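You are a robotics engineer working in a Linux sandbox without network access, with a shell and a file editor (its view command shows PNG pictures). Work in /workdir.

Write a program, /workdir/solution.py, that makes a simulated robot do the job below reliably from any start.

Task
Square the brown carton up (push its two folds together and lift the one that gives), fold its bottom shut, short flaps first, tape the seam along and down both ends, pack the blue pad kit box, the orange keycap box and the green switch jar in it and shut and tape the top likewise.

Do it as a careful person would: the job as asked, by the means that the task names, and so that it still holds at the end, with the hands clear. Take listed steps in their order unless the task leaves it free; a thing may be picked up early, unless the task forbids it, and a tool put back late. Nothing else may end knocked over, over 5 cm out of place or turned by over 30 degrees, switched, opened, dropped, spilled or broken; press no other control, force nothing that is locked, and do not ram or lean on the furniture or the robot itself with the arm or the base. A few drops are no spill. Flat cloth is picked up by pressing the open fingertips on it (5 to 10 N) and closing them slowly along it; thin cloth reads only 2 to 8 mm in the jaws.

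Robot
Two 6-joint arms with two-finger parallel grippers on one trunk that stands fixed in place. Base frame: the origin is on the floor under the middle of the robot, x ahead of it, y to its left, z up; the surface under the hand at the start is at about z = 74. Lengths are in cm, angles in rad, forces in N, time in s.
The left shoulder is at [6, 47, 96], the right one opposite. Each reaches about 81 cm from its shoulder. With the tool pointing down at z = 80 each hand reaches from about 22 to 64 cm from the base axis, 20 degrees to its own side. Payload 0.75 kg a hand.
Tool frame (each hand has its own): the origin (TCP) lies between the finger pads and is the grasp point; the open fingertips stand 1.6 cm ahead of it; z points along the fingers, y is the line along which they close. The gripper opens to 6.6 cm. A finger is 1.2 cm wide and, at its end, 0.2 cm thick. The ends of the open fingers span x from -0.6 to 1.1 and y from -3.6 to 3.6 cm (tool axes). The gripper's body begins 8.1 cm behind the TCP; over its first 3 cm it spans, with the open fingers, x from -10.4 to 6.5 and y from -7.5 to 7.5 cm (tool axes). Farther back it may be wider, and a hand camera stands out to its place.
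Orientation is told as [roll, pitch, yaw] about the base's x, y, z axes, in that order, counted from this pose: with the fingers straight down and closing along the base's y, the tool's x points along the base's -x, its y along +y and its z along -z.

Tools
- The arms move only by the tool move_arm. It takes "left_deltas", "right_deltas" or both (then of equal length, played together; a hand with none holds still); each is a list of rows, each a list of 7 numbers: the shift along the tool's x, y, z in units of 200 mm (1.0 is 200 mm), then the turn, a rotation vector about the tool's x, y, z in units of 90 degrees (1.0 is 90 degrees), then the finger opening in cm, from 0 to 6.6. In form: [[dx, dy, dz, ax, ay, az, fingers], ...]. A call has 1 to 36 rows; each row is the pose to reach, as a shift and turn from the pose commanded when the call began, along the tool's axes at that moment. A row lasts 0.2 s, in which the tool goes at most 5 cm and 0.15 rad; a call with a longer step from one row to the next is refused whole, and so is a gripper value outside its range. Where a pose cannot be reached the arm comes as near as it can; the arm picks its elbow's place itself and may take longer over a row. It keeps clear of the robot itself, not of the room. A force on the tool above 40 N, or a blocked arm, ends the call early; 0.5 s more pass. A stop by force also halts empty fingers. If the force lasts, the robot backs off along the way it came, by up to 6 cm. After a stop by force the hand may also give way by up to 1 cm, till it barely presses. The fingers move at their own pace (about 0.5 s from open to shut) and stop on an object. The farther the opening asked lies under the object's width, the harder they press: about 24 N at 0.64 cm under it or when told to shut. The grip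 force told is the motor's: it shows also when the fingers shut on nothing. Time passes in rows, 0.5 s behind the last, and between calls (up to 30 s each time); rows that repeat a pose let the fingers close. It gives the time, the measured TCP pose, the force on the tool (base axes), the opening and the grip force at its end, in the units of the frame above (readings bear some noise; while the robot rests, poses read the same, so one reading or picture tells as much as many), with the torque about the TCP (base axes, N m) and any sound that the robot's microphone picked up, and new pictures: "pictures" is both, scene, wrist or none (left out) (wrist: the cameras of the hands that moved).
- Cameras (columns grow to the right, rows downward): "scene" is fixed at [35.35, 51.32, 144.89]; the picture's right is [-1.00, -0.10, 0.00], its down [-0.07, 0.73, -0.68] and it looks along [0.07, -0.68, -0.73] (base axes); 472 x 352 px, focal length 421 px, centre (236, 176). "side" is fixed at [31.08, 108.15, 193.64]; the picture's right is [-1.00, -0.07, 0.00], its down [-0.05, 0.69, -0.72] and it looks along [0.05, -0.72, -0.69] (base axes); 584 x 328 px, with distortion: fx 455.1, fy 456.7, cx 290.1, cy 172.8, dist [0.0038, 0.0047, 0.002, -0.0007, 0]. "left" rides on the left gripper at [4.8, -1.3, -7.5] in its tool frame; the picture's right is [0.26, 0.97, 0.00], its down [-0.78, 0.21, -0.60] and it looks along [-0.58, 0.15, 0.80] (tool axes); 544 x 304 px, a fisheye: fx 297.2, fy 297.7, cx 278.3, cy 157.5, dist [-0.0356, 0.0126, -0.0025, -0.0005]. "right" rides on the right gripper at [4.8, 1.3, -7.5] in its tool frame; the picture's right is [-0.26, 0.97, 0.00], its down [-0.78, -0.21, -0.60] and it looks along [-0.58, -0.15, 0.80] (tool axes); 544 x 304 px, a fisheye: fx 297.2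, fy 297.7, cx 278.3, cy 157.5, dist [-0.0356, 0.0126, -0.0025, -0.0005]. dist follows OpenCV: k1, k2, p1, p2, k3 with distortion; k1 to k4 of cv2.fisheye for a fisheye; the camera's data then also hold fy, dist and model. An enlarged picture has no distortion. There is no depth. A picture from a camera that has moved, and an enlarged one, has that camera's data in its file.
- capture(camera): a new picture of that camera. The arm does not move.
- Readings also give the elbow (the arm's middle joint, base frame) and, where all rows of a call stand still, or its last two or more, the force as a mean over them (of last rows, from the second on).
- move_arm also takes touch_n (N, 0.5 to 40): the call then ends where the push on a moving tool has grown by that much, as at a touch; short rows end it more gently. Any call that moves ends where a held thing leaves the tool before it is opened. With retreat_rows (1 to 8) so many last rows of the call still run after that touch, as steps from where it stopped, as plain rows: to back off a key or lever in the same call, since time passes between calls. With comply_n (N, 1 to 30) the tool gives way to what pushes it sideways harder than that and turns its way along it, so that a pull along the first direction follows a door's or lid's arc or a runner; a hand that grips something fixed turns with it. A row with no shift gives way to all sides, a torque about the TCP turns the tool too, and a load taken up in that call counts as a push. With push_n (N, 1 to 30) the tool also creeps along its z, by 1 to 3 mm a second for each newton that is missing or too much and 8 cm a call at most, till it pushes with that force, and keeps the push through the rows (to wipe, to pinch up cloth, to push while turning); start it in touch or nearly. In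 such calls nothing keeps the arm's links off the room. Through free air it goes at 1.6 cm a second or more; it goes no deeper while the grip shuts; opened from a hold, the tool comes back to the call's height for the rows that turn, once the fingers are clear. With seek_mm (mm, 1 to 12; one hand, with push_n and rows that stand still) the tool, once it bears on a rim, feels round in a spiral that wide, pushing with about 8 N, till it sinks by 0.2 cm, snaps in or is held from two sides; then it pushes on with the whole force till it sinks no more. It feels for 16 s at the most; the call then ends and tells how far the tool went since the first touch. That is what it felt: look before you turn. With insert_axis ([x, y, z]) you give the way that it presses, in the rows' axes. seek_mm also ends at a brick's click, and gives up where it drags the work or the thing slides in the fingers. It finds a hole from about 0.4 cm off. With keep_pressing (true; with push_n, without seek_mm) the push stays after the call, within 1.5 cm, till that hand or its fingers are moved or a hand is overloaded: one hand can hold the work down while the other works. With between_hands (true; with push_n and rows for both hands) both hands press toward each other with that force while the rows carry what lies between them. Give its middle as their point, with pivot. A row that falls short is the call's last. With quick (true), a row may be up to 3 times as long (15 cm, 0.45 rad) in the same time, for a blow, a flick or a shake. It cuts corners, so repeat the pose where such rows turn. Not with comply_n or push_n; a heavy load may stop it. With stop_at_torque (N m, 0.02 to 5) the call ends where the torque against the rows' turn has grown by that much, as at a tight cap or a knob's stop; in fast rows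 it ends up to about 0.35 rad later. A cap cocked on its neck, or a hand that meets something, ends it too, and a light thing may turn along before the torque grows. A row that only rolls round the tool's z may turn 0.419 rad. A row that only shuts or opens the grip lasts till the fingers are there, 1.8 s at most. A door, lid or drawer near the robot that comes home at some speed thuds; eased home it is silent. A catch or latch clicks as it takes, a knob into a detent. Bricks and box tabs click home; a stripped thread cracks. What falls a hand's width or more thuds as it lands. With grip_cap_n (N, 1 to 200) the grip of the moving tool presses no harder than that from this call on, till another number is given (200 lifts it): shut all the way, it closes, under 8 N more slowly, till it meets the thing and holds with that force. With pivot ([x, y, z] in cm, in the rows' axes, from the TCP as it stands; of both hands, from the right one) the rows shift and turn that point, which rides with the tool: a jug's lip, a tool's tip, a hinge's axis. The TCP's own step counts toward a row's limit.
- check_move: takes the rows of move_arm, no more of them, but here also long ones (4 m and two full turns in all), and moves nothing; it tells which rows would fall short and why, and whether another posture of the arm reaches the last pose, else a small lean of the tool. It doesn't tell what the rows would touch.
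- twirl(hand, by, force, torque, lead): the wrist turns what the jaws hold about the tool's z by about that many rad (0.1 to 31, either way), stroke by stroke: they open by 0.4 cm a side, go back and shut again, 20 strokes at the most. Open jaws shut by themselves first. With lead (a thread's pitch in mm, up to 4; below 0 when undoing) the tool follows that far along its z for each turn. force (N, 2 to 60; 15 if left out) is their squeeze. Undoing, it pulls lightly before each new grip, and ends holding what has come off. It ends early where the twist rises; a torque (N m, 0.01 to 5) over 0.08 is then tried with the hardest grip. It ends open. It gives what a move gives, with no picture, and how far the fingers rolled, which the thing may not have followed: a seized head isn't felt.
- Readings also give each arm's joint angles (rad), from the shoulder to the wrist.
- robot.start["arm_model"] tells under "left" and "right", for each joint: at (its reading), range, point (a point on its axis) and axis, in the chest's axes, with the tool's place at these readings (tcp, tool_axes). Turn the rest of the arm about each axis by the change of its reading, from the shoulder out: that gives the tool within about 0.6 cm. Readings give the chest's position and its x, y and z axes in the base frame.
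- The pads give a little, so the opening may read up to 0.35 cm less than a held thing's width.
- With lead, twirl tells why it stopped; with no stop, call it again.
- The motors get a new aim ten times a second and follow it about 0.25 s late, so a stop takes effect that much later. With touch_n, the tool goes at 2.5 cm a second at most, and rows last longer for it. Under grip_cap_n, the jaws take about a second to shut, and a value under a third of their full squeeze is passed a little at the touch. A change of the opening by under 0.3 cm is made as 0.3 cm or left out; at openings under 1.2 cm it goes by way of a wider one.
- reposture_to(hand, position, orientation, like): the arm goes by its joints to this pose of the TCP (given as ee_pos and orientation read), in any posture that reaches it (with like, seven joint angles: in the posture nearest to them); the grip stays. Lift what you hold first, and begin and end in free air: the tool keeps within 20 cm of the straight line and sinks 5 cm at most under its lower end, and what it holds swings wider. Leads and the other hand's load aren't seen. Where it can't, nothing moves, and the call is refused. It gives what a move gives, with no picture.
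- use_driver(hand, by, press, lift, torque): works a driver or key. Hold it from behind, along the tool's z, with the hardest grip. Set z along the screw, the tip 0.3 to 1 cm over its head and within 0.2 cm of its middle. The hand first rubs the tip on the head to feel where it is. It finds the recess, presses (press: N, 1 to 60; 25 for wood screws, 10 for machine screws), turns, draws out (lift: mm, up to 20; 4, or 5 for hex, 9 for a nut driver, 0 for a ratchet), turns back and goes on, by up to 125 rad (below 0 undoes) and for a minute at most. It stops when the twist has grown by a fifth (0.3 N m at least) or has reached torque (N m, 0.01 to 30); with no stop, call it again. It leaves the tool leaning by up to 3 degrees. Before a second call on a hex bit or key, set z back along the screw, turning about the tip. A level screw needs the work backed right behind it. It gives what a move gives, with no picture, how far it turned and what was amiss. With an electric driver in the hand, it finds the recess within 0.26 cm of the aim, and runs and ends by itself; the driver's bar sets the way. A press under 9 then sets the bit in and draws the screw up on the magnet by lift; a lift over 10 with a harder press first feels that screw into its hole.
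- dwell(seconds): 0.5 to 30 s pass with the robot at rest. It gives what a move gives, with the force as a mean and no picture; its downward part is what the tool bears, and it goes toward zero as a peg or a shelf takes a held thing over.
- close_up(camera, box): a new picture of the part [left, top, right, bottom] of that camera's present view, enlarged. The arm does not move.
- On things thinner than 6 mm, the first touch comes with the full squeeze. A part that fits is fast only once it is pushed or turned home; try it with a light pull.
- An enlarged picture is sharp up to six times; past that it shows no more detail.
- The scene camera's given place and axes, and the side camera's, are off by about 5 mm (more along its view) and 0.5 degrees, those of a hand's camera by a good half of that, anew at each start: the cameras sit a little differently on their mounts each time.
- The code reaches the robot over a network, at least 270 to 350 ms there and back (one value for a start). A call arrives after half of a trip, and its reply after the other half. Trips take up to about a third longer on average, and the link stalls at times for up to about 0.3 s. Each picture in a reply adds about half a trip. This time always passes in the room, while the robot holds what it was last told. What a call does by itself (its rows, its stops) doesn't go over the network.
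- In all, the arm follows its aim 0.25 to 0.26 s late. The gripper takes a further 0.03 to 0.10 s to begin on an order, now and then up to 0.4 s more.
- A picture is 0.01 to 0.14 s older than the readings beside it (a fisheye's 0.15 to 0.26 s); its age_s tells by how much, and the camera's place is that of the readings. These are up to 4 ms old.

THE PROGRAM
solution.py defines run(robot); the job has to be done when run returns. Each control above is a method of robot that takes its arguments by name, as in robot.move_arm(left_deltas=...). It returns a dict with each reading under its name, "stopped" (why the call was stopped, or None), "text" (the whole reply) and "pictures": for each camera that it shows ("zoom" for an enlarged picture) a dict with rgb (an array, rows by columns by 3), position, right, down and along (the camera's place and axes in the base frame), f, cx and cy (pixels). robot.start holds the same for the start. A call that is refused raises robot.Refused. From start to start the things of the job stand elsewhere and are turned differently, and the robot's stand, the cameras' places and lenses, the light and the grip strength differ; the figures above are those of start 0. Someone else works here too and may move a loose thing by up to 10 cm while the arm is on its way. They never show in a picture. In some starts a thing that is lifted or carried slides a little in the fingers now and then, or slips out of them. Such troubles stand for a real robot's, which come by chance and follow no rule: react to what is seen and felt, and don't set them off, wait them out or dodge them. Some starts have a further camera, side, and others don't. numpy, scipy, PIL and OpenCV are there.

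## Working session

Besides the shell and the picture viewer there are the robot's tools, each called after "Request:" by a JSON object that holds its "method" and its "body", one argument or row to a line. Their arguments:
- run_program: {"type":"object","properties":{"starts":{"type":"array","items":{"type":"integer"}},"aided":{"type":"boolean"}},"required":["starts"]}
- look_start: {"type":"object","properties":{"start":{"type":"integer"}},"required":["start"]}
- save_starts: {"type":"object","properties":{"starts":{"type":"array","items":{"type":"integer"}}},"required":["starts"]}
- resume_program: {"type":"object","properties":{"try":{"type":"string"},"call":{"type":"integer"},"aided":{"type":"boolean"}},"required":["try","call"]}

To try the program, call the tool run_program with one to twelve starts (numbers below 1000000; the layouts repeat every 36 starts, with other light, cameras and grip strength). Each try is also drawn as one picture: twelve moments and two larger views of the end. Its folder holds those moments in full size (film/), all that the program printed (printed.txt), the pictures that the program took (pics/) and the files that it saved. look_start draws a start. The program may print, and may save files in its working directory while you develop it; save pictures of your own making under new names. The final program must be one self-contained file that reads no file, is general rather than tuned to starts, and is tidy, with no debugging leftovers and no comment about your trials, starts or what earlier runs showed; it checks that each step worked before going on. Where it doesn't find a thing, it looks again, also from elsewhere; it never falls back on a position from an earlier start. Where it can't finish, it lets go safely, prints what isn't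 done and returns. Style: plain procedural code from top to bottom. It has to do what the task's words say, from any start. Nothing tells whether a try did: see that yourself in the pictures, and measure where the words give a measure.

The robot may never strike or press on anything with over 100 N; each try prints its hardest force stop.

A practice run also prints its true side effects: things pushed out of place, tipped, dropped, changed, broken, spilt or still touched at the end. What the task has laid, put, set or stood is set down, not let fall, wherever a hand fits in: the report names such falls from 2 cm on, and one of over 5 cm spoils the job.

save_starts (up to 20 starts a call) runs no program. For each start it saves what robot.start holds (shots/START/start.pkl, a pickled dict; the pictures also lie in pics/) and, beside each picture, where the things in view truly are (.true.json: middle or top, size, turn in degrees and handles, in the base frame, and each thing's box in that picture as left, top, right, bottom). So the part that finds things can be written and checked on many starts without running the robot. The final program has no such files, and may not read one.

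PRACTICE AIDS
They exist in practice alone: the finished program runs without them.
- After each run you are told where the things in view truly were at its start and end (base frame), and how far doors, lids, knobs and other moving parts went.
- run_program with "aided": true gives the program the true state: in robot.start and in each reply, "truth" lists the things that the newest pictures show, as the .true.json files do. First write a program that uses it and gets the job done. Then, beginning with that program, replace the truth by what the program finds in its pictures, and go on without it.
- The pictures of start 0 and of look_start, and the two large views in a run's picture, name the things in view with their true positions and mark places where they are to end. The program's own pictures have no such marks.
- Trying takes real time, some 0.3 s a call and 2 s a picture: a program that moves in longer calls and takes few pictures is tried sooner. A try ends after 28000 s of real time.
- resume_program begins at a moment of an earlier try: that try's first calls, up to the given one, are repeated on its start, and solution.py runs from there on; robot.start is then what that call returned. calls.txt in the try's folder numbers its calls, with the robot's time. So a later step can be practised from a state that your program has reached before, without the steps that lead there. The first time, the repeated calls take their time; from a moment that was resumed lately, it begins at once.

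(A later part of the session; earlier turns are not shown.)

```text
truly, at the start (base frame, cm): brown carton middle [43.1, 2.8, 74.2], turned -86.0 degrees; blue pad kit box middle [25.8, 18.1, 75.9], turned -99.0 degrees; brown carton inside top [38.6, 2.4, 81.8], turned -86.0 degrees; orange keycap box middle [39.2, 25.6, 75.3], turned -46.0 degrees; green switch jar middle [51.8, 18.8, 76.2], turned -100.0 degrees; brown carton back bottom flap middle [35.3, -12.8, 75.1], turned to 0.0 degrees (shut 90.0, open 0.0); brown carton front bottom flap middle [34.2, 2.1, 74.2], turned to 0.0 degrees (shut 90.0, open 0.0); brown carton left bottom flap middle [34.4, 5.7, 74.8], turned to 0.0 degrees (shut 90.0, open 0.0); brown carton back wall middle [44.2, -12.2, 75.1], turned to 178.0 degrees (shut 90.0, open 0.0); brown carton right bottom flap middle [36.0, -16.3, 74.4], turned to -0.0 degrees (shut 90.0, open 0.0); brown carton left wall middle [42.8, 6.3, 74.8], turned to 2.0 degrees (shut 90.0, open 0.0); brown carton right wall middle [44.5, -15.7, 74.4], turned to 2.0 degrees (shut 90.0, open 0.0); brown carton back top flap middle [53.1, -11.5, 75.1], turned to 0.0 degrees (shut 90.0, open 0.0); brown carton front top flap middle [52.0, 3.4, 74.2], turned to 0.0 degrees (shut 90.0, open 0.0); brown carton left top flap middle [51.3, 6.9, 74.8], turned to 0.0 degrees (shut 90.0, open 0.0); brown carton right top flap middle [52.9, -15.1, 74.4], turned to -0.0 degrees (shut 90.0, open 0.0)
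truly, at the end (base frame, cm): brown carton middle [38.3, 5.1, 79.2], turned -17.0 degrees; brown carton back top flap middle [34.7, -5.9, 84.3], turned to 90.3 degrees (shut 90.0, open 0.0); brown carton left top flap middle [28.9, -0.1, 83.9], turned to 90.0 degrees (shut 90.0, open 0.0); brown carton front top flap middle [37.1, 1.4, 84.3], turned to 90.3 degrees (shut 90.0, open 0.0); brown carton back wall middle [33.6, -9.6, 79.2], turned to 89.6 degrees (shut 90.0, open 0.0); brown carton left wall middle [25.2, 1.1, 79.2], turned to 90.4 degrees (shut 90.0, open 0.0); brown carton right top flap middle [43.0, -4.4, 83.9], turned to 90.0 degrees (shut 90.0, open 0.0); green plug middle [38.4, 48.5, 74.5], turned -90.0 degrees; red tape gun middle [49.6, -45.7, 76.9], turned -15.0 degrees; green cable middle [28.8, 53.5, 74.3]; brown carton right wall middle [46.6, -5.6, 79.2], turned to 90.4 degrees (shut 90.0, open 0.0)
truly, parts that move: brown carton back bottom flap turns from 90 (shut) to 0 (open) degrees: 0 at the start, -4.3 to 90.3 on the way, 90 at the end; brown carton front bottom flap turns from 90 (shut) to 0 (open) degrees: 0 at the start, -4.1 to 90.3 on the way, 90 at the end; brown carton left bottom flap turns from 90 (shut) to 0 (open) degrees: 0 at the start, 0 to 144.6 on the way, 89.7 at the end; brown carton back wall turns from 90 (shut) to 0 (open) degrees: 178 at the start, 45 to 178 on the way, 89.6 at the end; brown carton right bottom flap turns from 90 (shut) to 0 (open) degrees: -0 at the start, -0 to 153.3 on the way, 89.7 at the end; brown carton left wall turns from 90 (shut) to 0 (open) degrees: 2 at the start, 2 to 135 on the way, 90.4 at the end; brown carton right wall turns from 90 (shut) to 0 (open) degrees: 2 at the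 start, 2 to 135 on the way, 90.4 at the end; brown carton back top flap turns from 90 (shut) to 0 (open) degrees: 0 at the start, -70.5 to 90.3 on the way, 90.3 at the end
The carton is packed, shut and taped.

start 174: the program ran to its end; ended at 2191 s after 1466 calls; force stops 0; side effects: none; picture: runs/083_start174/film.png
truly, at the start (base frame, cm): brown carton middle [47.3, -14.0, 74.2], turned -90.0 degrees; blue pad kit box middle [35.4, 10.1, 75.9], turned 87.0 degrees; brown carton inside top [42.8, -14.0, 81.8], turned -90.0 degrees; orange keycap box middle [49.8, 11.0, 75.3], turned -90.0 degrees; green switch jar middle [60.3, 9.0, 76.2], turned -90.0 degrees; brown carton back bottom flap middle [38.4, -29.0, 75.1], turned to 0.0 degrees (shut 90.0, open 0.0); brown carton front bottom flap middle [38.4, -14.0, 74.2], turned to 0.0 degrees (shut 90.0, open 0.0); brown carton left bottom flap middle [38.8, -10.5, 74.8], turned to 0.0 degrees (shut 90.0, open 0.0); brown carton right bottom flap middle [38.8, -32.5, 74.4], turned to -0.0 degrees (shut 90.0, open 0.0); brown carton back wall middle [47.3, -29.0, 75.1], turned to 178.0 degrees (shut 90.0, open 0.0); brown carton left wall middle [47.3, -10.5, 74.8], turned to 2.0 degrees (shut 90.0, open 0.0); brown carton right wall middle [47.3, -32.5, 74.4], turned to 2.0 degrees (shut 90.0, open 0.0); brown carton back top flap middle [56.2, -29.0, 75.1], turned to 0.0 degrees (shut 90.0, open 0.0); brown carton front top flap middle [56.2, -14.0, 74.2], turned to 0.0 degrees (shut 90.0, open 0.0); brown carton left top flap middle [55.8, -10.5, 74.8], turned to 0.0 degrees (shut 90.0, open 0.0); brown carton right top flap middle [55.8, -32.5, 74.4], turned to -0.0 degrees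 (shut 90.0, open 0.0)
truly, at the end (base frame, cm): brown carton middle [37.9, 5.8, 79.2], turned -17.0 degrees; brown carton left top flap middle [28.8, 0.5, 83.9], turned to 90.0 degrees (shut 90.0, open 0.0); brown carton front top flap middle [36.8, 2.1, 84.3], turned to 90.3 degrees (shut 90.0, open 0.0); brown carton back top flap middle [35.0, -5.4, 84.3], turned to 90.3 degrees (shut 90.0, open 0.0); brown carton back wall middle [33.9, -9.1, 79.2], turned to 91.5 degrees (shut 90.0, open 0.0); brown carton left wall middle [25.2, 1.5, 79.2], turned to 88.5 degrees (shut 90.0, open 0.0); brown carton right top flap middle [42.9, -3.8, 83.9], turned to 90.0 degrees (shut 90.0, open 0.0); green plug middle [48.4, 38.5, 74.5], turned -90.0 degrees; brown carton front bottom flap middle [36.8, 2.1, 74.2], turned to 90.0 degrees (shut 90.0, open 0.0); red tape gun middle [49.2, -52.4, 76.9], turned -13.0 degrees
truly, parts that move: brown carton back bottom flap turns from 90 (shut) to 0 (open) degrees: 0 at the start, -2.3 to 90.3 on the way, 90 at the end; brown carton front bottom flap turns from 90 (shut) to 0 (open) degrees: 0 at the start, -3.8 to 90.3 on the way, 90 at the end; brown carton left bottom flap turns from 90 (shut) to 0 (open) degrees: 0 at the start, 0 to 152.2 on the way, 89.7 at the end; brown carton right bottom flap turns from 90 (shut) to 0 (open) degrees: -0 at the start, -0 to 149.5 on the way, 89.7 at the end; brown carton back wall turns from 90 (shut) to 0 (open) degrees: 178 at the start, 45 to 178 on the way, 91.5 at the end; brown carton left wall turns from 90 (shut) to 0 (open) degrees: 2 at the start, 2 to 135 on the way, 88.5 at the end; brown carton right wall turns from 90 (shut) to 0 (open) degrees: 2 at the start, 2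 to 135 on the way, 88.5 at the end; brown carton back top flap turns from 90 (shut) to 0 (open) degrees: 0 at the start, -59.1 to 90.3 on the way, 90.3 at the end
The carton is packed, shut and taped.

start 175: the program ran to its end; ended at 2131 s after 1380 calls; force stops 0; side effects: none; picture: runs/083_start175/film.png
truly, at the start (base frame, cm): brown carton middle [39.8, -22.2, 74.2], turned -86.0 degrees; blue pad kit box middle [25.6, 5.5, 75.9], turned 62.0 degrees; brown carton inside top [35.3, -22.5, 81.8], turned -86.0 degrees; orange keycap box middle [39.8, 4.9, 75.3], turned 64.0 degrees; green switch jar middle [50.4, 1.7, 76.2], turned -97.0 degrees; brown carton left wall middle [39.5, -18.7, 74.8], turned to 2.0 degrees (shut 90.0, open 0.0); brown carton left bottom flap middle [31.1, -19.3, 74.8], turned to 0.0 degrees (shut 90.0, open 0.0); brown carton back bottom flap middle [32.0, -37.7, 75.1], turned to 0.0 degrees (shut 90.0, open 0.0); brown carton back wall middle [40.9, -37.1, 75.1], turned to 178.0 degrees (shut 90.0, open 0.0); brown carton right bottom flap middle [32.6, -41.2, 74.4], turned to -0.0 degrees (shut 90.0, open 0.0); brown carton left top flap middle [48.0, -18.1, 74.8], turned to 0.0 degrees (shut 90.0, open 0.0); brown carton front bottom flap middle [30.9, -22.8, 74.2], turned to 0.0 degrees (shut 90.0, open 0.0); brown carton right wall middle [41.1, -40.6, 74.4], turned to 2.0 degrees (shut 90.0, open 0.0); brown carton back top flap middle [49.7, -36.5, 75.1], turned to 0.0 degrees (shut 90.0, open 0.0); brown carton right top flap middle [49.6, -40.0, 74.4], turned to -0.0 degrees (shut 90.0, open 0.0); brown carton front top flap middle [48.6, -21.5, 74.2], turned to 0.0 degrees (shut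 90.0, open 0.0)
truly, at the end (base frame, cm): brown carton middle [38.9, 5.0, 79.2], turned -19.0 degrees; green cable middle [28.8, 38.5, 74.3]; green plug middle [38.4, 33.5, 74.5], turned -90.0 degrees; brown carton left top flap middle [29.4, 0.2, 83.9], turned to 90.0 degrees (shut 90.0, open 0.0); brown carton front top flap middle [37.7, 1.4, 84.3], turned to 90.3 degrees (shut 90.0, open 0.0); brown carton back top flap middle [35.1, -5.9, 84.3], turned to 90.3 degrees (shut 90.0, open 0.0); brown carton back wall middle [33.8, -9.5, 79.2], turned to 89.9 degrees (shut 90.0, open 0.0); brown carton left wall middle [25.8, 1.5, 79.2], turned to 90.1 degrees (shut 90.0, open 0.0); green plug middle [38.4, 43.5, 74.5], turned -90.0 degrees; brown carton right top flap middle [43.3, -4.6, 83.9], turned to 90.0 degrees (shut 90.0, open 0.0); second keyboard half middle [49.8, 38.7, 76.1], turned -90.0 degrees; blue plug middle [38.1, 48.2, 74.4], turned -90.0 degrees; red tape gun middle [40.6, -58.7, 76.9], turned -25.0 degrees; brown carton front bottom flap middle [37.7, 1.4, 74.2], turned to 90.0 degrees (shut 90.0, open 0.0); brown carton right wall middle [46.9, -5.9, 79.2], turned to 90.1 degrees (shut 90.0, open 0.0)
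truly, parts that move: brown carton left wall turns from 90 (shut) to 0 (open) degrees: 2 at the start, 2 to 135 on the way, 90.1 at the end; brown carton left bottom flap turns from 90 (shut) to 0 (open) degrees: 0 at the start, 0 to 150.1 on the way, 89.7 at the end; brown carton back bottom flap turns from 90 (shut) to 0 (open) degrees: 0 at the start, -7.2 to 90.3 on the way, 90 at the end; brown carton back wall turns from 90 (shut) to 0 (open) degrees: 178 at the start, 45 to 178 on the way, 89.9 at the end; brown carton right bottom flap turns from 90 (shut) to 0 (open) degrees: -0 at the start, -0 to 149.9 on the way, 89.7 at the end; brown carton left top flap turns from 90 (shut) to 0 (open) degrees: 0 at the start, 0 to 144 on the way, 90 at the end; brown carton front bottom flap turns from 90 (shut) to 0 (open) degrees: 0 at the start, -7.4 to 90.3 on the way, 90 at the end; brown carton right wall turns from 90 (shut) to 0 (open) degrees: 2 at the start, 2 to 135 on the way, 90.1 at the end
The carton is packed, shut and taped.

start 176: the program ran to its end; ended at 1418 s after 937 calls; force stops 0; side effects: none; picture: runs/083_start176/film.png
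truly, at the start (base frame, cm): brown carton middle [37.3, -4.0, 74.2], turned -90.0 degrees; blue pad kit box middle [28.5, 14.5, 75.9], turned 125.0 degrees; brown carton inside top [32.8, -4.0, 81.8], turned -90.0 degrees; orange keycap box middle [40.9, 19.8, 75.3], turned 77.0 degrees; green switch jar middle [50.3, 19.0, 76.2], turned -90.0 degrees; brown carton back wall middle [37.3, -19.0, 75.1], turned to 178.0 degrees (shut 90.0, open 0.0); brown carton back bottom flap middle [28.4, -19.0, 75.1], turned to 0.0 degrees (shut 90.0, open 0.0); brown carton front bottom flap middle [28.4, -4.0, 74.2], turned to 0.0 degrees (shut 90.0, open 0.0); brown carton right bottom flap middle [28.8, -22.5, 74.4], turned to -0.0 degrees (shut 90.0, open 0.0); brown carton right wall middle [37.3, -22.5, 74.4], turned to 2.0 degrees (shut 90.0, open 0.0); brown carton left bottom flap middle [28.8, -0.5, 74.8], turned to 0.0 degrees (shut 90.0, open 0.0); brown carton left wall middle [37.3, -0.5, 74.8], turned to 2.0 degrees (shut 90.0, open 0.0); brown carton back top flap middle [46.2, -19.0, 75.1], turned to 0.0 degrees (shut 90.0, open 0.0); brown carton front top flap middle [46.2, -4.0, 74.2], turned to 0.0 degrees (shut 90.0, open 0.0); brown carton right top flap middle [45.8, -22.5, 74.4], turned to -0.0 degrees (shut 90.0, open 0.0); brown carton left top flap middle [45.8, -0.5, 74.8], turned to 0.0 degrees (shut 90.0, open 0.0)
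truly, at the end (base frame, cm): brown carton middle [30.4, -8.9, 85.4], turned 79.0 degrees; blue pad kit box middle [31.1, 33.4, 75.9], turned 90.0 degrees; brown carton inside top [27.5, -0.6, 85.1], turned 79.0 degrees; orange keycap box middle [43.3, 29.2, 75.3], turned -180.0 degrees; green switch jar middle [50.3, 19.0, 76.2], turned -90.0 degrees; brown carton right wall middle [31.9, -1.0, 96.5], turned to 88.3 degrees (shut 90.0, open 0.0); brown carton right bottom flap middle [27.3, -0.2, 92.7], turned to 90.0 degrees (shut 90.0, open 0.0); brown carton back wall middle [33.3, 6.2, 85.3], turned to 91.7 degrees (shut 90.0, open 0.0); brown carton back bottom flap middle [27.6, 3.4, 85.5], turned to 90.2 degrees (shut 90.0, open 0.0); brown carton front top flap middle [39.2, -10.6, 85.4], turned to 0.5 degrees (shut 90.0, open 0.0); brown carton right top flap middle [40.3, -2.6, 96.5], turned to -0.0 degrees (shut 90.0, open 0.0); brown carton back top flap middle [42.0, 4.5, 85.3], turned to -0.1 degrees (shut 90.0, open 0.0); brown carton front bottom flap middle [26.2, -4.3, 85.3], turned to 90.3 degrees (shut 90.0, open 0.0); red tape gun middle [40.7, -43.5, 76.9], turned -13.0 degrees; brown carton left bottom flap middle [27.2, -0.8, 78.0], turned to 89.9 degrees (shut 90.0, open 0.0); green plug middle [38.4, 48.5, 74.5], turned -90.0 degrees
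truly, parts that move: brown carton back wall turns from 90 (shut) to 0 (open) degrees: 178 at the start, 45 to 178 on the way, 91.7 at the end; brown carton back bottom flap turns from 90 (shut) to 0 (open) degrees: 0 at the start, -5.7 to 90.4 on the way, 90.2 at the end; brown carton front bottom flap turns from 90 (shut) to 0 (open) degrees: 0 at the start, -4.8 to 90.4 on the way, 90.3 at the end; brown carton right bottom flap turns from 90 (shut) to 0 (open) degrees: -0 at the start, -0 to 153.6 on the way, 90 at the end; brown carton right wall turns from 90 (shut) to 0 (open) degrees: 2 at the start, 2 to 135 on the way, 88.3 at the end; brown carton left bottom flap turns from 90 (shut) to 0 (open) degrees: 0 at the start, 0 to 145.4 on the way, 89.9 at the end; brown carton left wall turns from 90 (shut) to 0 (open) degrees: 2 at the start, 2 to 135 on the way, 88.3 at the end; brown carton back top flap turns from 90 (shut) to 0 (open) degrees: 0 at the start, -4.1 to 3.6 on the way, -0.1 at the end
Not done: the carton does not stand as it should, and the steps after that are not done

start 177: the program ran to its end; ended at 2276 s after 1512 calls; force stops 0; side effects: none; picture: runs/083_start177/film.png
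truly, at the start (base frame, cm): brown carton middle [33.3, -21.9, 74.2], turned -76.0 degrees; blue pad kit box middle [29.8, 1.4, 75.9], turned -56.0 degrees; brown carton inside top [29.0, -23.0, 81.8], turned -76.0 degrees; orange keycap box middle [41.6, 10.8, 75.3], turned -94.0 degrees; green switch jar middle [50.8, 4.1, 76.2], turned -76.0 degrees; brown carton back wall middle [37.0, -36.4, 75.1], turned to 178.0 degrees (shut 90.0, open 0.0); brown carton back bottom flap middle [28.3, -38.6, 75.1], turned to 0.0 degrees (shut 90.0, open 0.0); brown carton back top flap middle [45.6, -34.2, 75.1], turned to 0.0 degrees (shut 90.0, open 0.0); brown carton left wall middle [32.4, -18.5, 74.8], turned to 2.0 degrees (shut 90.0, open 0.0); brown carton front bottom flap middle [24.7, -24.0, 74.2], turned to 0.0 degrees (shut 90.0, open 0.0); brown carton left bottom flap middle [24.2, -20.5, 74.8], turned to 0.0 degrees (shut 90.0, open 0.0); brown carton front top flap middle [41.9, -19.7, 74.2], turned to 0.0 degrees (shut 90.0, open 0.0); brown carton left top flap middle [40.7, -16.4, 74.8], turned to 0.0 degrees (shut 90.0, open 0.0); red tape gun middle [43.3, -58.6, 76.9], turned -9.0 degrees; leaflet middle [68.4, -23.3, 87.3], turned -75.0 degrees; green plug middle [38.4, 33.5, 74.5], turned -90.0 degrees
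truly, at the end (base frame, cm): brown carton middle [38.4, 4.8, 79.2], turned -16.0 degrees; red tape gun middle [30.5, -34.5, 76.7], turned 122.0 degrees; green cable middle [28.8, 38.5, 74.3]; green plug middle [38.4, 33.5, 74.5], turned -90.0 degrees; brown carton front top flap middle [37.4, 1.1, 84.3], turned to 90.3 degrees (shut 90.0, open 0.0); brown carton left top flap middle [29.0, -0.6, 83.9], turned to 90.0 degrees (shut 90.0, open 0.0); brown carton back top flap middle [34.9, -6.2, 84.3], turned to 90.3 degrees (shut 90.0, open 0.0); brown carton back wall middle [33.8, -9.9, 79.2], turned to 88.7 degrees (shut 90.0, open 0.0); brown carton left wall middle [25.4, 0.5, 79.2], turned to 91.3 degrees (shut 90.0, open 0.0); second keyboard half middle [49.8, 38.7, 76.1], turned -90.0 degrees; brown carton right top flap middle [43.2, -4.5, 83.9], turned to 90.0 degrees (shut 90.0, open 0.0); brown carton back bottom flap middle [34.9, -6.2, 74.2], turned to 90.0 degrees (shut 90.0, open 0.0); brown carton right wall middle [46.9, -5.7, 79.2], turned to 91.3 degrees (shut 90.0, open 0.0)
truly, parts that move: brown carton back wall turns from 90 (shut) to 0 (open) degrees: 178 at the start, 45 to 178 on the way, 88.7 at the end; brown carton back bottom flap turns from 90 (shut) to 0 (open) degrees: 0 at the start, -1.7 to 90.3 on the way, 90 at the end; brown carton back top flap turns from 90 (shut) to 0 (open) degrees: 0 at the start, -63.6 to 90.3 on the way, 90.3 at the end; brown carton left wall turns from 90 (shut) to 0 (open) degrees: 2 at the start, 2 to 135 on the way, 91.3 at the end; brown carton front bottom flap turns from 90 (shut) to 0 (open) degrees: 0 at the start, -2.2 to 90.3 on the way, 90 at the end; brown carton left bottom flap turns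 from 90 (shut) to 0 (open) degrees: 0 at the start, 0 to 145.1 on the way, 89.7 at the end; brown carton front top flap turns from 90 (shut) to 0 (open) degrees: 0 at the start, -57.7 to 90.3 on the way, 90.3 at the end; brown carton left top flap turns from 90 (shut) to 0 (open) degrees: 0 at the start, 0 to 139.5 on the way, 90 at the end
Not done: the tape gun is not found, and the steps after that are not done

start 178: the program ran to its end; ended at 2246 s after 1447 calls; force stops 0; side effects: none; picture: runs/083_start178/film.png
truly, at the start (base frame, cm): brown carton middle [40.7, -17.5, 74.2], turned -64.0 degrees; blue pad kit box middle [35.0, 14.7, 75.9], turned 9.0 degrees; brown carton inside top [36.7, -19.4, 81.8], turned -64.0 degrees; orange keycap box middle [47.6, 8.6, 75.3], turned 83.0 degrees; green switch jar middle [57.0, 9.4, 76.2], turned -94.0 degrees; brown carton back bottom flap middle [39.2, -34.8, 75.1], turned to 0.0 degrees (shut 90.0, open 0.0); brown carton back wall middle [47.2, -31.0, 75.1], turned to 178.0 degrees (shut 90.0, open 0.0); brown carton right bottom flap middle [41.1, -37.8, 74.4], turned to -0.0 degrees (shut 90.0, open 0.0); brown carton front bottom flap middle [32.7, -21.3, 74.2], turned to 0.0 degrees (shut 90.0, open 0.0); brown carton back top flap middle [55.2, -27.1, 75.1], turned to 0.0 degrees (shut 90.0, open 0.0); brown carton left bottom flap middle [31.5, -18.0, 74.8], turned to 0.0 degrees (shut 90.0, open 0.0); brown carton left wall middle [39.2, -14.3, 74.8], turned to 2.0 degrees (shut 90.0, open 0.0); brown carton front top flap middle [48.7, -13.6, 74.2], turned to 0.0 degrees (shut 90.0, open 0.0); brown carton left top flap middle [46.9, -10.6, 74.8], turned to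 0.0 degrees (shut 90.0, open 0.0); red tape gun middle [43.6, -51.1, 76.9], turned -24.0 degrees; leaflet middle [73.3, -22.0, 87.3], turned -89.0 degrees
truly, at the end (base frame, cm): brown carton middle [38.3, 4.8, 79.2], turned -17.0 degrees; brown carton front top flap middle [37.2, 1.2, 84.3], turned to 90.3 degrees (shut 90.0, open 0.0); brown carton left top flap middle [29.0, -0.4, 83.9], turned to 90.0 degrees (shut 90.0, open 0.0); brown carton back top flap middle [34.9, -6.2, 84.3], turned to 90.3 degrees (shut 90.0, open 0.0); brown carton back wall middle [33.8, -9.9, 79.2], turned to 89.8 degrees (shut 90.0, open 0.0); brown carton left wall middle [25.3, 0.7, 79.2], turned to 90.2 degrees (shut 90.0, open 0.0); brown carton right top flap middle [43.1, -4.6, 83.9], turned to 90.0 degrees (shut 90.0, open 0.0); red tape gun middle [43.7, -52.0, 76.9], turned -30.0 degrees; brown carton front bottom flap middle [37.2, 1.2, 74.2], turned to 90.0 degrees (shut 90.0, open 0.0); brown carton right wall middle [46.7, -5.8, 79.2], turned to 90.2 degrees (shut 90.0, open 0.0)
truly, parts that move: brown carton back bottom flap turns from 90 (shut) to 0 (open) degrees: 0 at the start, -4.4 to 90.4 on the way, 90 at the end; brown carton back wall turns from 90 (shut) to 0 (open) degrees: 178 at the start, 45 to 178 on the way, 89.8 at the end; brown carton right bottom flap turns from 90 (shut) to 0 (open) degrees: -0 at the start, -0 to 151.2 on the way, 89.7 at the end; brown carton front bottom flap turns from 90 (shut) to 0 (open) degrees: 0 at the start, -4.9 to 90.4 on the way, 90 at the end; brown carton back top flap turns from 90 (shut) to 0 (open) degrees: 0 at the start, -73.2 to 90.3 on the way, 90.3 at the end; brown carton left bottom flap turns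 from 90 (shut) to 0 (open) degrees: 0 at the start, 0 to 144.7 on the way, 89.7 at the end; brown carton left wall turns from 90 (shut) to 0 (open) degrees: 2 at the start, 2 to 135 on the way, 90.2 at the end; brown carton front top flap turns from 90 (shut) to 0 (open) degrees: 0 at the start, -67.9 to 90.3 on the way, 90.3 at the end
The carton is packed, shut and taped.

start 179: the program ran to its end; ended at 2615 s after 1656 calls; force stops 1, the hardest at 40 N; side effects: none; picture: runs/083_start179/film.png
truly, at the start (base frame, cm): brown carton middle [45.1, -16.6, 74.2], turned -119.0 degrees; blue pad kit box middle [33.1, 13.3, 75.9], turned 6.0 degrees; brown carton inside top [41.2, -14.4, 81.8], turned -119.0 degrees; orange keycap box middle [45.0, 3.6, 75.3], turned -90.0 degrees; green switch jar middle [55.7, 4.2, 76.2], turned -84.0 degrees; brown carton back wall middle [37.7, -29.7, 75.1], turned to 178.0 degrees (shut 90.0, open 0.0); brown carton back top flap middle [45.5, -34.0, 75.1], turned to 0.0 degrees (shut 90.0, open 0.0); brown carton right wall middle [36.0, -32.8, 74.4], turned to 2.0 degrees (shut 90.0, open 0.0); brown carton right top flap middle [43.4, -36.9, 74.4], turned to -0.0 degrees (shut 90.0, open 0.0); brown carton back bottom flap middle [30.0, -25.3, 75.1], turned to 0.0 degrees (shut 90.0, open 0.0); brown carton right bottom flap middle [28.6, -28.6, 74.4], turned to -0.0 degrees (shut 90.0, open 0.0); brown carton front top flap middle [52.8, -21.0, 74.2], turned to 0.0 degrees (shut 90.0, open 0.0); brown carton left wall middle [46.8, -13.6, 74.8], turned to 2.0 degrees (shut 90.0, open 0.0); brown carton left top flap middle [54.2, -17.7, 74.8], turned to 0.0 degrees (shut 90.0, open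 0.0); brown carton front bottom flap middle [37.3, -12.3, 74.2], turned to 0.0 degrees (shut 90.0, open 0.0); brown carton left bottom flap middle [39.4, -9.4, 74.8], turned to 0.0 degrees (shut 90.0, open 0.0)
truly, at the end (base frame, cm): brown carton middle [36.0, 5.5, 79.2], turned -7.0 degrees; brown carton front top flap middle [35.6, 1.7, 84.3], turned to 90.3 degrees (shut 90.0, open 0.0); green cable middle [33.8, 38.5, 74.3]; brown carton left top flap middle [27.8, -1.3, 83.9], turned to 90.0 degrees (shut 90.0, open 0.0); brown carton back top flap middle [34.7, -6.0, 84.3], turned to 90.1 degrees (shut 90.0, open 0.0); brown carton back wall middle [34.3, -9.8, 79.2], turned to 90.3 degrees (shut 90.0, open 0.0); brown carton left wall middle [24.0, -0.8, 79.2], turned to 89.7 degrees (shut 90.0, open 0.0); brown carton right top flap middle [42.4, -3.0, 83.9], turned to 90.0 degrees (shut 90.0, open 0.0); brown carton front bottom flap middle [35.6, 1.7, 74.2], turned to 90.0 degrees (shut 90.0, open 0.0); second keyboard half middle [54.8, 38.7, 76.1], turned -90.0 degrees
truly, parts that move: brown carton back wall turns from 90 (shut) to 0 (open) degrees: 178 at the start, 50.5 to 178 on the way, 90.3 at the end; brown carton back top flap turns from 90 (shut) to 0 (open) degrees: 0 at the start, -59.8 to 90.3 on the way, 90.1 at the end; brown carton right wall turns from 90 (shut) to 0 (open) degrees: 2 at the start, 2 to 129.5 on the way, 89.7 at the end; brown carton right top flap turns from 90 (shut) to 0 (open) degrees: -0 at the start, -0 to 128.4 on the way, 90 at the end; brown carton back bottom flap turns from 90 (shut) to 0 (open) degrees: 0 at the start, -6.8 to 90.3 on the way, 90 at the end; brown carton right bottom flap turns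 from 90 (shut) to 0 (open) degrees: -0 at the start, -0 to 150.1 on the way, 89.7 at the end; brown carton front top flap turns from 90 (shut) to 0 (open) degrees: 0 at the start, -62.9 to 90.3 on the way, 90.3 at the end; brown carton left wall turns from 90 (shut) to 0 (open) degrees: 2 at the start, 2 to 129.5 on the way, 89.7 at the end
The carton is packed, shut and taped.

start 165: the program ran to its end; ended at 2769 s after 1829 calls; force stops 1, the hardest at 44 N; side effects: none; picture: runs/083_start165/film.png
truly, at the start (base frame, cm): brown carton middle [32.3, -5.3, 74.2], turned -89.0 degrees; blue pad kit box middle [26.2, 12.6, 75.9], turned 170.0 degrees; brown carton inside top [27.8, -5.4, 81.8], turned -89.0 degrees; orange keycap box middle [40.6, 23.0, 75.3], turned -61.0 degrees; green switch jar middle [50.3, 14.0, 76.2], turned -90.0 degrees; brown carton back top flap middle [41.3, -20.2, 75.1], turned to 0.0 degrees (shut 90.0, open 0.0); brown carton back wall middle [32.5, -20.3, 75.1], turned to 178.0 degrees (shut 90.0, open 0.0); brown carton front top flap middle [41.1, -5.2, 74.2], turned to 0.0 degrees (shut 90.0, open 0.0); brown carton back bottom flap middle [23.6, -20.4, 75.1], turned to 0.0 degrees (shut 90.0, open 0.0); brown carton left top flap middle [40.7, -1.7, 74.8], turned to 0.0 degrees (shut 90.0, open 0.0); brown carton left wall middle [32.2, -1.8, 74.8], turned to 2.0 degrees (shut 90.0, open 0.0); brown carton front bottom flap middle [23.4, -5.5, 74.2], turned to 0.0 degrees (shut 90.0, open 0.0); brown carton left bottom flap middle [23.7, -1.9, 74.8], turned to 0.0 degrees (shut 90.0, open 0.0); leaflet middle [68.3, -15.0, 87.3], turned -90.0 degrees; green plug middle [38.4, 43.5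, 74.5], turned -90.0 degrees; red tape gun middle [39.3, -47.0, 76.9], turned -10.0 degrees
truly, at the end (base frame, cm): brown carton middle [36.8, 4.5, 79.2], turned -12.0 degrees; brown carton back top flap middle [34.3, -6.8, 84.3], turned to 90.3 degrees (shut 90.0, open 0.0); brown carton front top flap middle [36.0, 0.7, 84.3], turned to 90.3 degrees (shut 90.0, open 0.0); brown carton left top flap middle [27.9, -1.6, 83.9], turned to 90.0 degrees (shut 90.0, open 0.0); brown carton back wall middle [33.5, -10.6, 79.2], turned to 89.7 degrees (shut 90.0, open 0.0); green plug middle [38.4, 43.5, 74.5], turned -90.0 degrees; red tape gun middle [40.3, -48.3, 76.9], turned -18.0 degrees; brown carton left wall middle [24.2, -0.8, 79.2], turned to 90.3 degrees (shut 90.0, open 0.0); green cable middle [28.8, 48.5, 74.3]; brown carton right top flap middle [42.3, -4.5, 83.9], turned to 90.0 degrees (shut 90.0, open 0.0); brown carton back bottom flap middle [34.3, -6.8, 74.2], turned to 90.0 degrees (shut 90.0, open 0.0); green plug middle [38.4, 53.5, 74.5], turned -90.0 degrees; brown carton right wall middle [46.1, -5.4, 79.2], turned to 90.3 degrees (shut 90.0, open 0.0)
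truly, parts that move: brown carton back top flap turns from 90 (shut) to 0 (open) degrees: 0 at the start, -68.8 to 90.3 on the way, 90.3 at the end; brown carton back wall turns from 90 (shut) to 0 (open) degrees: 178 at the start, 45 to 178 on the way, 89.7 at the end; brown carton front top flap turns from 90 (shut) to 0 (open) degrees: 0 at the start, -67.6 to 90.3 on the way, 90.3 at the end; brown carton back bottom flap turns from 90 (shut) to 0 (open) degrees: 0 at the start, -5 to 90.3 on the way, 90 at the end; brown carton left top flap turns from 90 (shut) to 0 (open) degrees: 0 at the start, 0 to 141.6 on the way, 90 at the end; brown carton left wall turns from 90 (shut) to 0 (open) degrees: 2 at the start, 2 to 135 on the way, 90.3 at the end; brown carton front bottom flap turns from 90 (shut) to 0 (open) degrees: 0 at the start, -6.9 to 90.3 on the way, 90 at the end; brown carton left bottom flap turns from 90 (shut) to 0 (open) degrees: 0 at the start, 0 to 146.7 on the way, 89.7 at the end
The carton is packed, shut and taped.

start 169: the program ran to its end; ended at 2001 s after 1316 calls; force stops 0; side effects: none; picture: runs/083_start169/film.png
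truly, at the start (base frame, cm): brown carton middle [43.5, -15.7, 74.2], turned -74.0 degrees; blue pad kit box middle [37.7, 16.5, 75.9], turned -83.0 degrees; brown carton inside top [39.2, -16.9, 81.8], turned -74.0 degrees; orange keycap box middle [46.7, 14.6, 75.3], turned -78.0 degrees; green switch jar middle [57.1, 8.9, 76.2], turned -105.0 degrees; brown carton left bottom flap middle [34.3, -14.6, 74.8], turned to 0.0 degrees (shut 90.0, open 0.0); brown carton front bottom flap middle [34.9, -18.1, 74.2], turned to 0.0 degrees (shut 90.0, open 0.0); brown carton back bottom flap middle [39.0, -32.5, 75.1], turned to 0.0 degrees (shut 90.0, open 0.0); brown carton left wall middle [42.5, -12.3, 74.8], turned to 2.0 degrees (shut 90.0, open 0.0); brown carton back wall middle [47.6, -30.1, 75.1], turned to 178.0 degrees (shut 90.0, open 0.0); brown carton right bottom flap middle [40.4, -35.8, 74.4], turned to -0.0 degrees (shut 90.0, open 0.0); brown carton right wall middle [48.5, -33.5, 74.4], turned to 2.0 degrees (shut 90.0, open 0.0); brown carton left top flap middle [50.7, -10.0, 74.8], turned to 0.0 degrees (shut 90.0, open 0.0); brown carton front top flap middle [52.0, -13.3, 74.2], turned to 0.0 degrees (shut 90.0, open 0.0); brown carton back top flap middle [56.1, -27.7, 75.1], turned to 0.0 degrees (shut 90.0, open 0.0); brown carton right top flap middle [56.7, -31.1, 74.4], turned to -0.0 degrees (shut 90.0, open 0.0)
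truly, at the end (base frame, cm): brown carton middle [39.0, 6.2, 79.2], turned -19.0 degrees; brown carton left top flap middle [29.7, 1.2, 83.9], turned to 90.0 degrees (shut 90.0, open 0.0); brown carton front top flap middle [37.8, 2.5, 84.3], turned to 90.3 degrees (shut 90.0, open 0.0); brown carton left wall middle [26.1, 2.4, 79.2], turned to 88.6 degrees (shut 90.0, open 0.0); brown carton back top flap middle [35.6, -4.9, 84.3], turned to 90.3 degrees (shut 90.0, open 0.0); brown carton back wall middle [34.4, -8.5, 79.2], turned to 91.4 degrees (shut 90.0, open 0.0); green cable middle [38.8, 43.5, 74.3]; brown carton right top flap middle [43.7, -3.6, 83.9], turned to 90.0 degrees (shut 90.0, open 0.0); green plug middle [48.4, 38.5, 74.5], turned -90.0 degrees
truly, parts that move: brown carton left bottom flap turns from 90 (shut) to 0 (open) degrees: 0 at the start, 0 to 153.5 on the way, 89.7 at the end; brown carton front bottom flap turns from 90 (shut) to 0 (open) degrees: 0 at the start, -2.5 to 90.3 on the way, 90 at the end; brown carton back bottom flap turns from 90 (shut) to 0 (open) degrees: 0 at the start, -1.6 to 90.3 on the way, 90 at the end; brown carton left wall turns from 90 (shut) to 0 (open) degrees: 2 at the start, 2 to 135 on the way, 88.6 at the end; brown carton back wall turns from 90 (shut) to 0 (open) degrees: 178 at the start, 45 to 178 on the way, 91.4 at the end; brown carton right bottom flap turns from 90 (shut) to 0 (open) degrees: -0 at the start, -0 to 149.3 on the way, 89.7 at the end; brown carton right wall turns from 90 (shut) to 0 (open) degrees: 2 at the start, 2 to 135 on the way, 88.6 at the end; brown carton left top flap turns from 90 (shut) to 0 (open) degrees: 0 at the start, 0 to 147.7 on the way, 90 at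 the end
The carton is packed, shut and taped.
```

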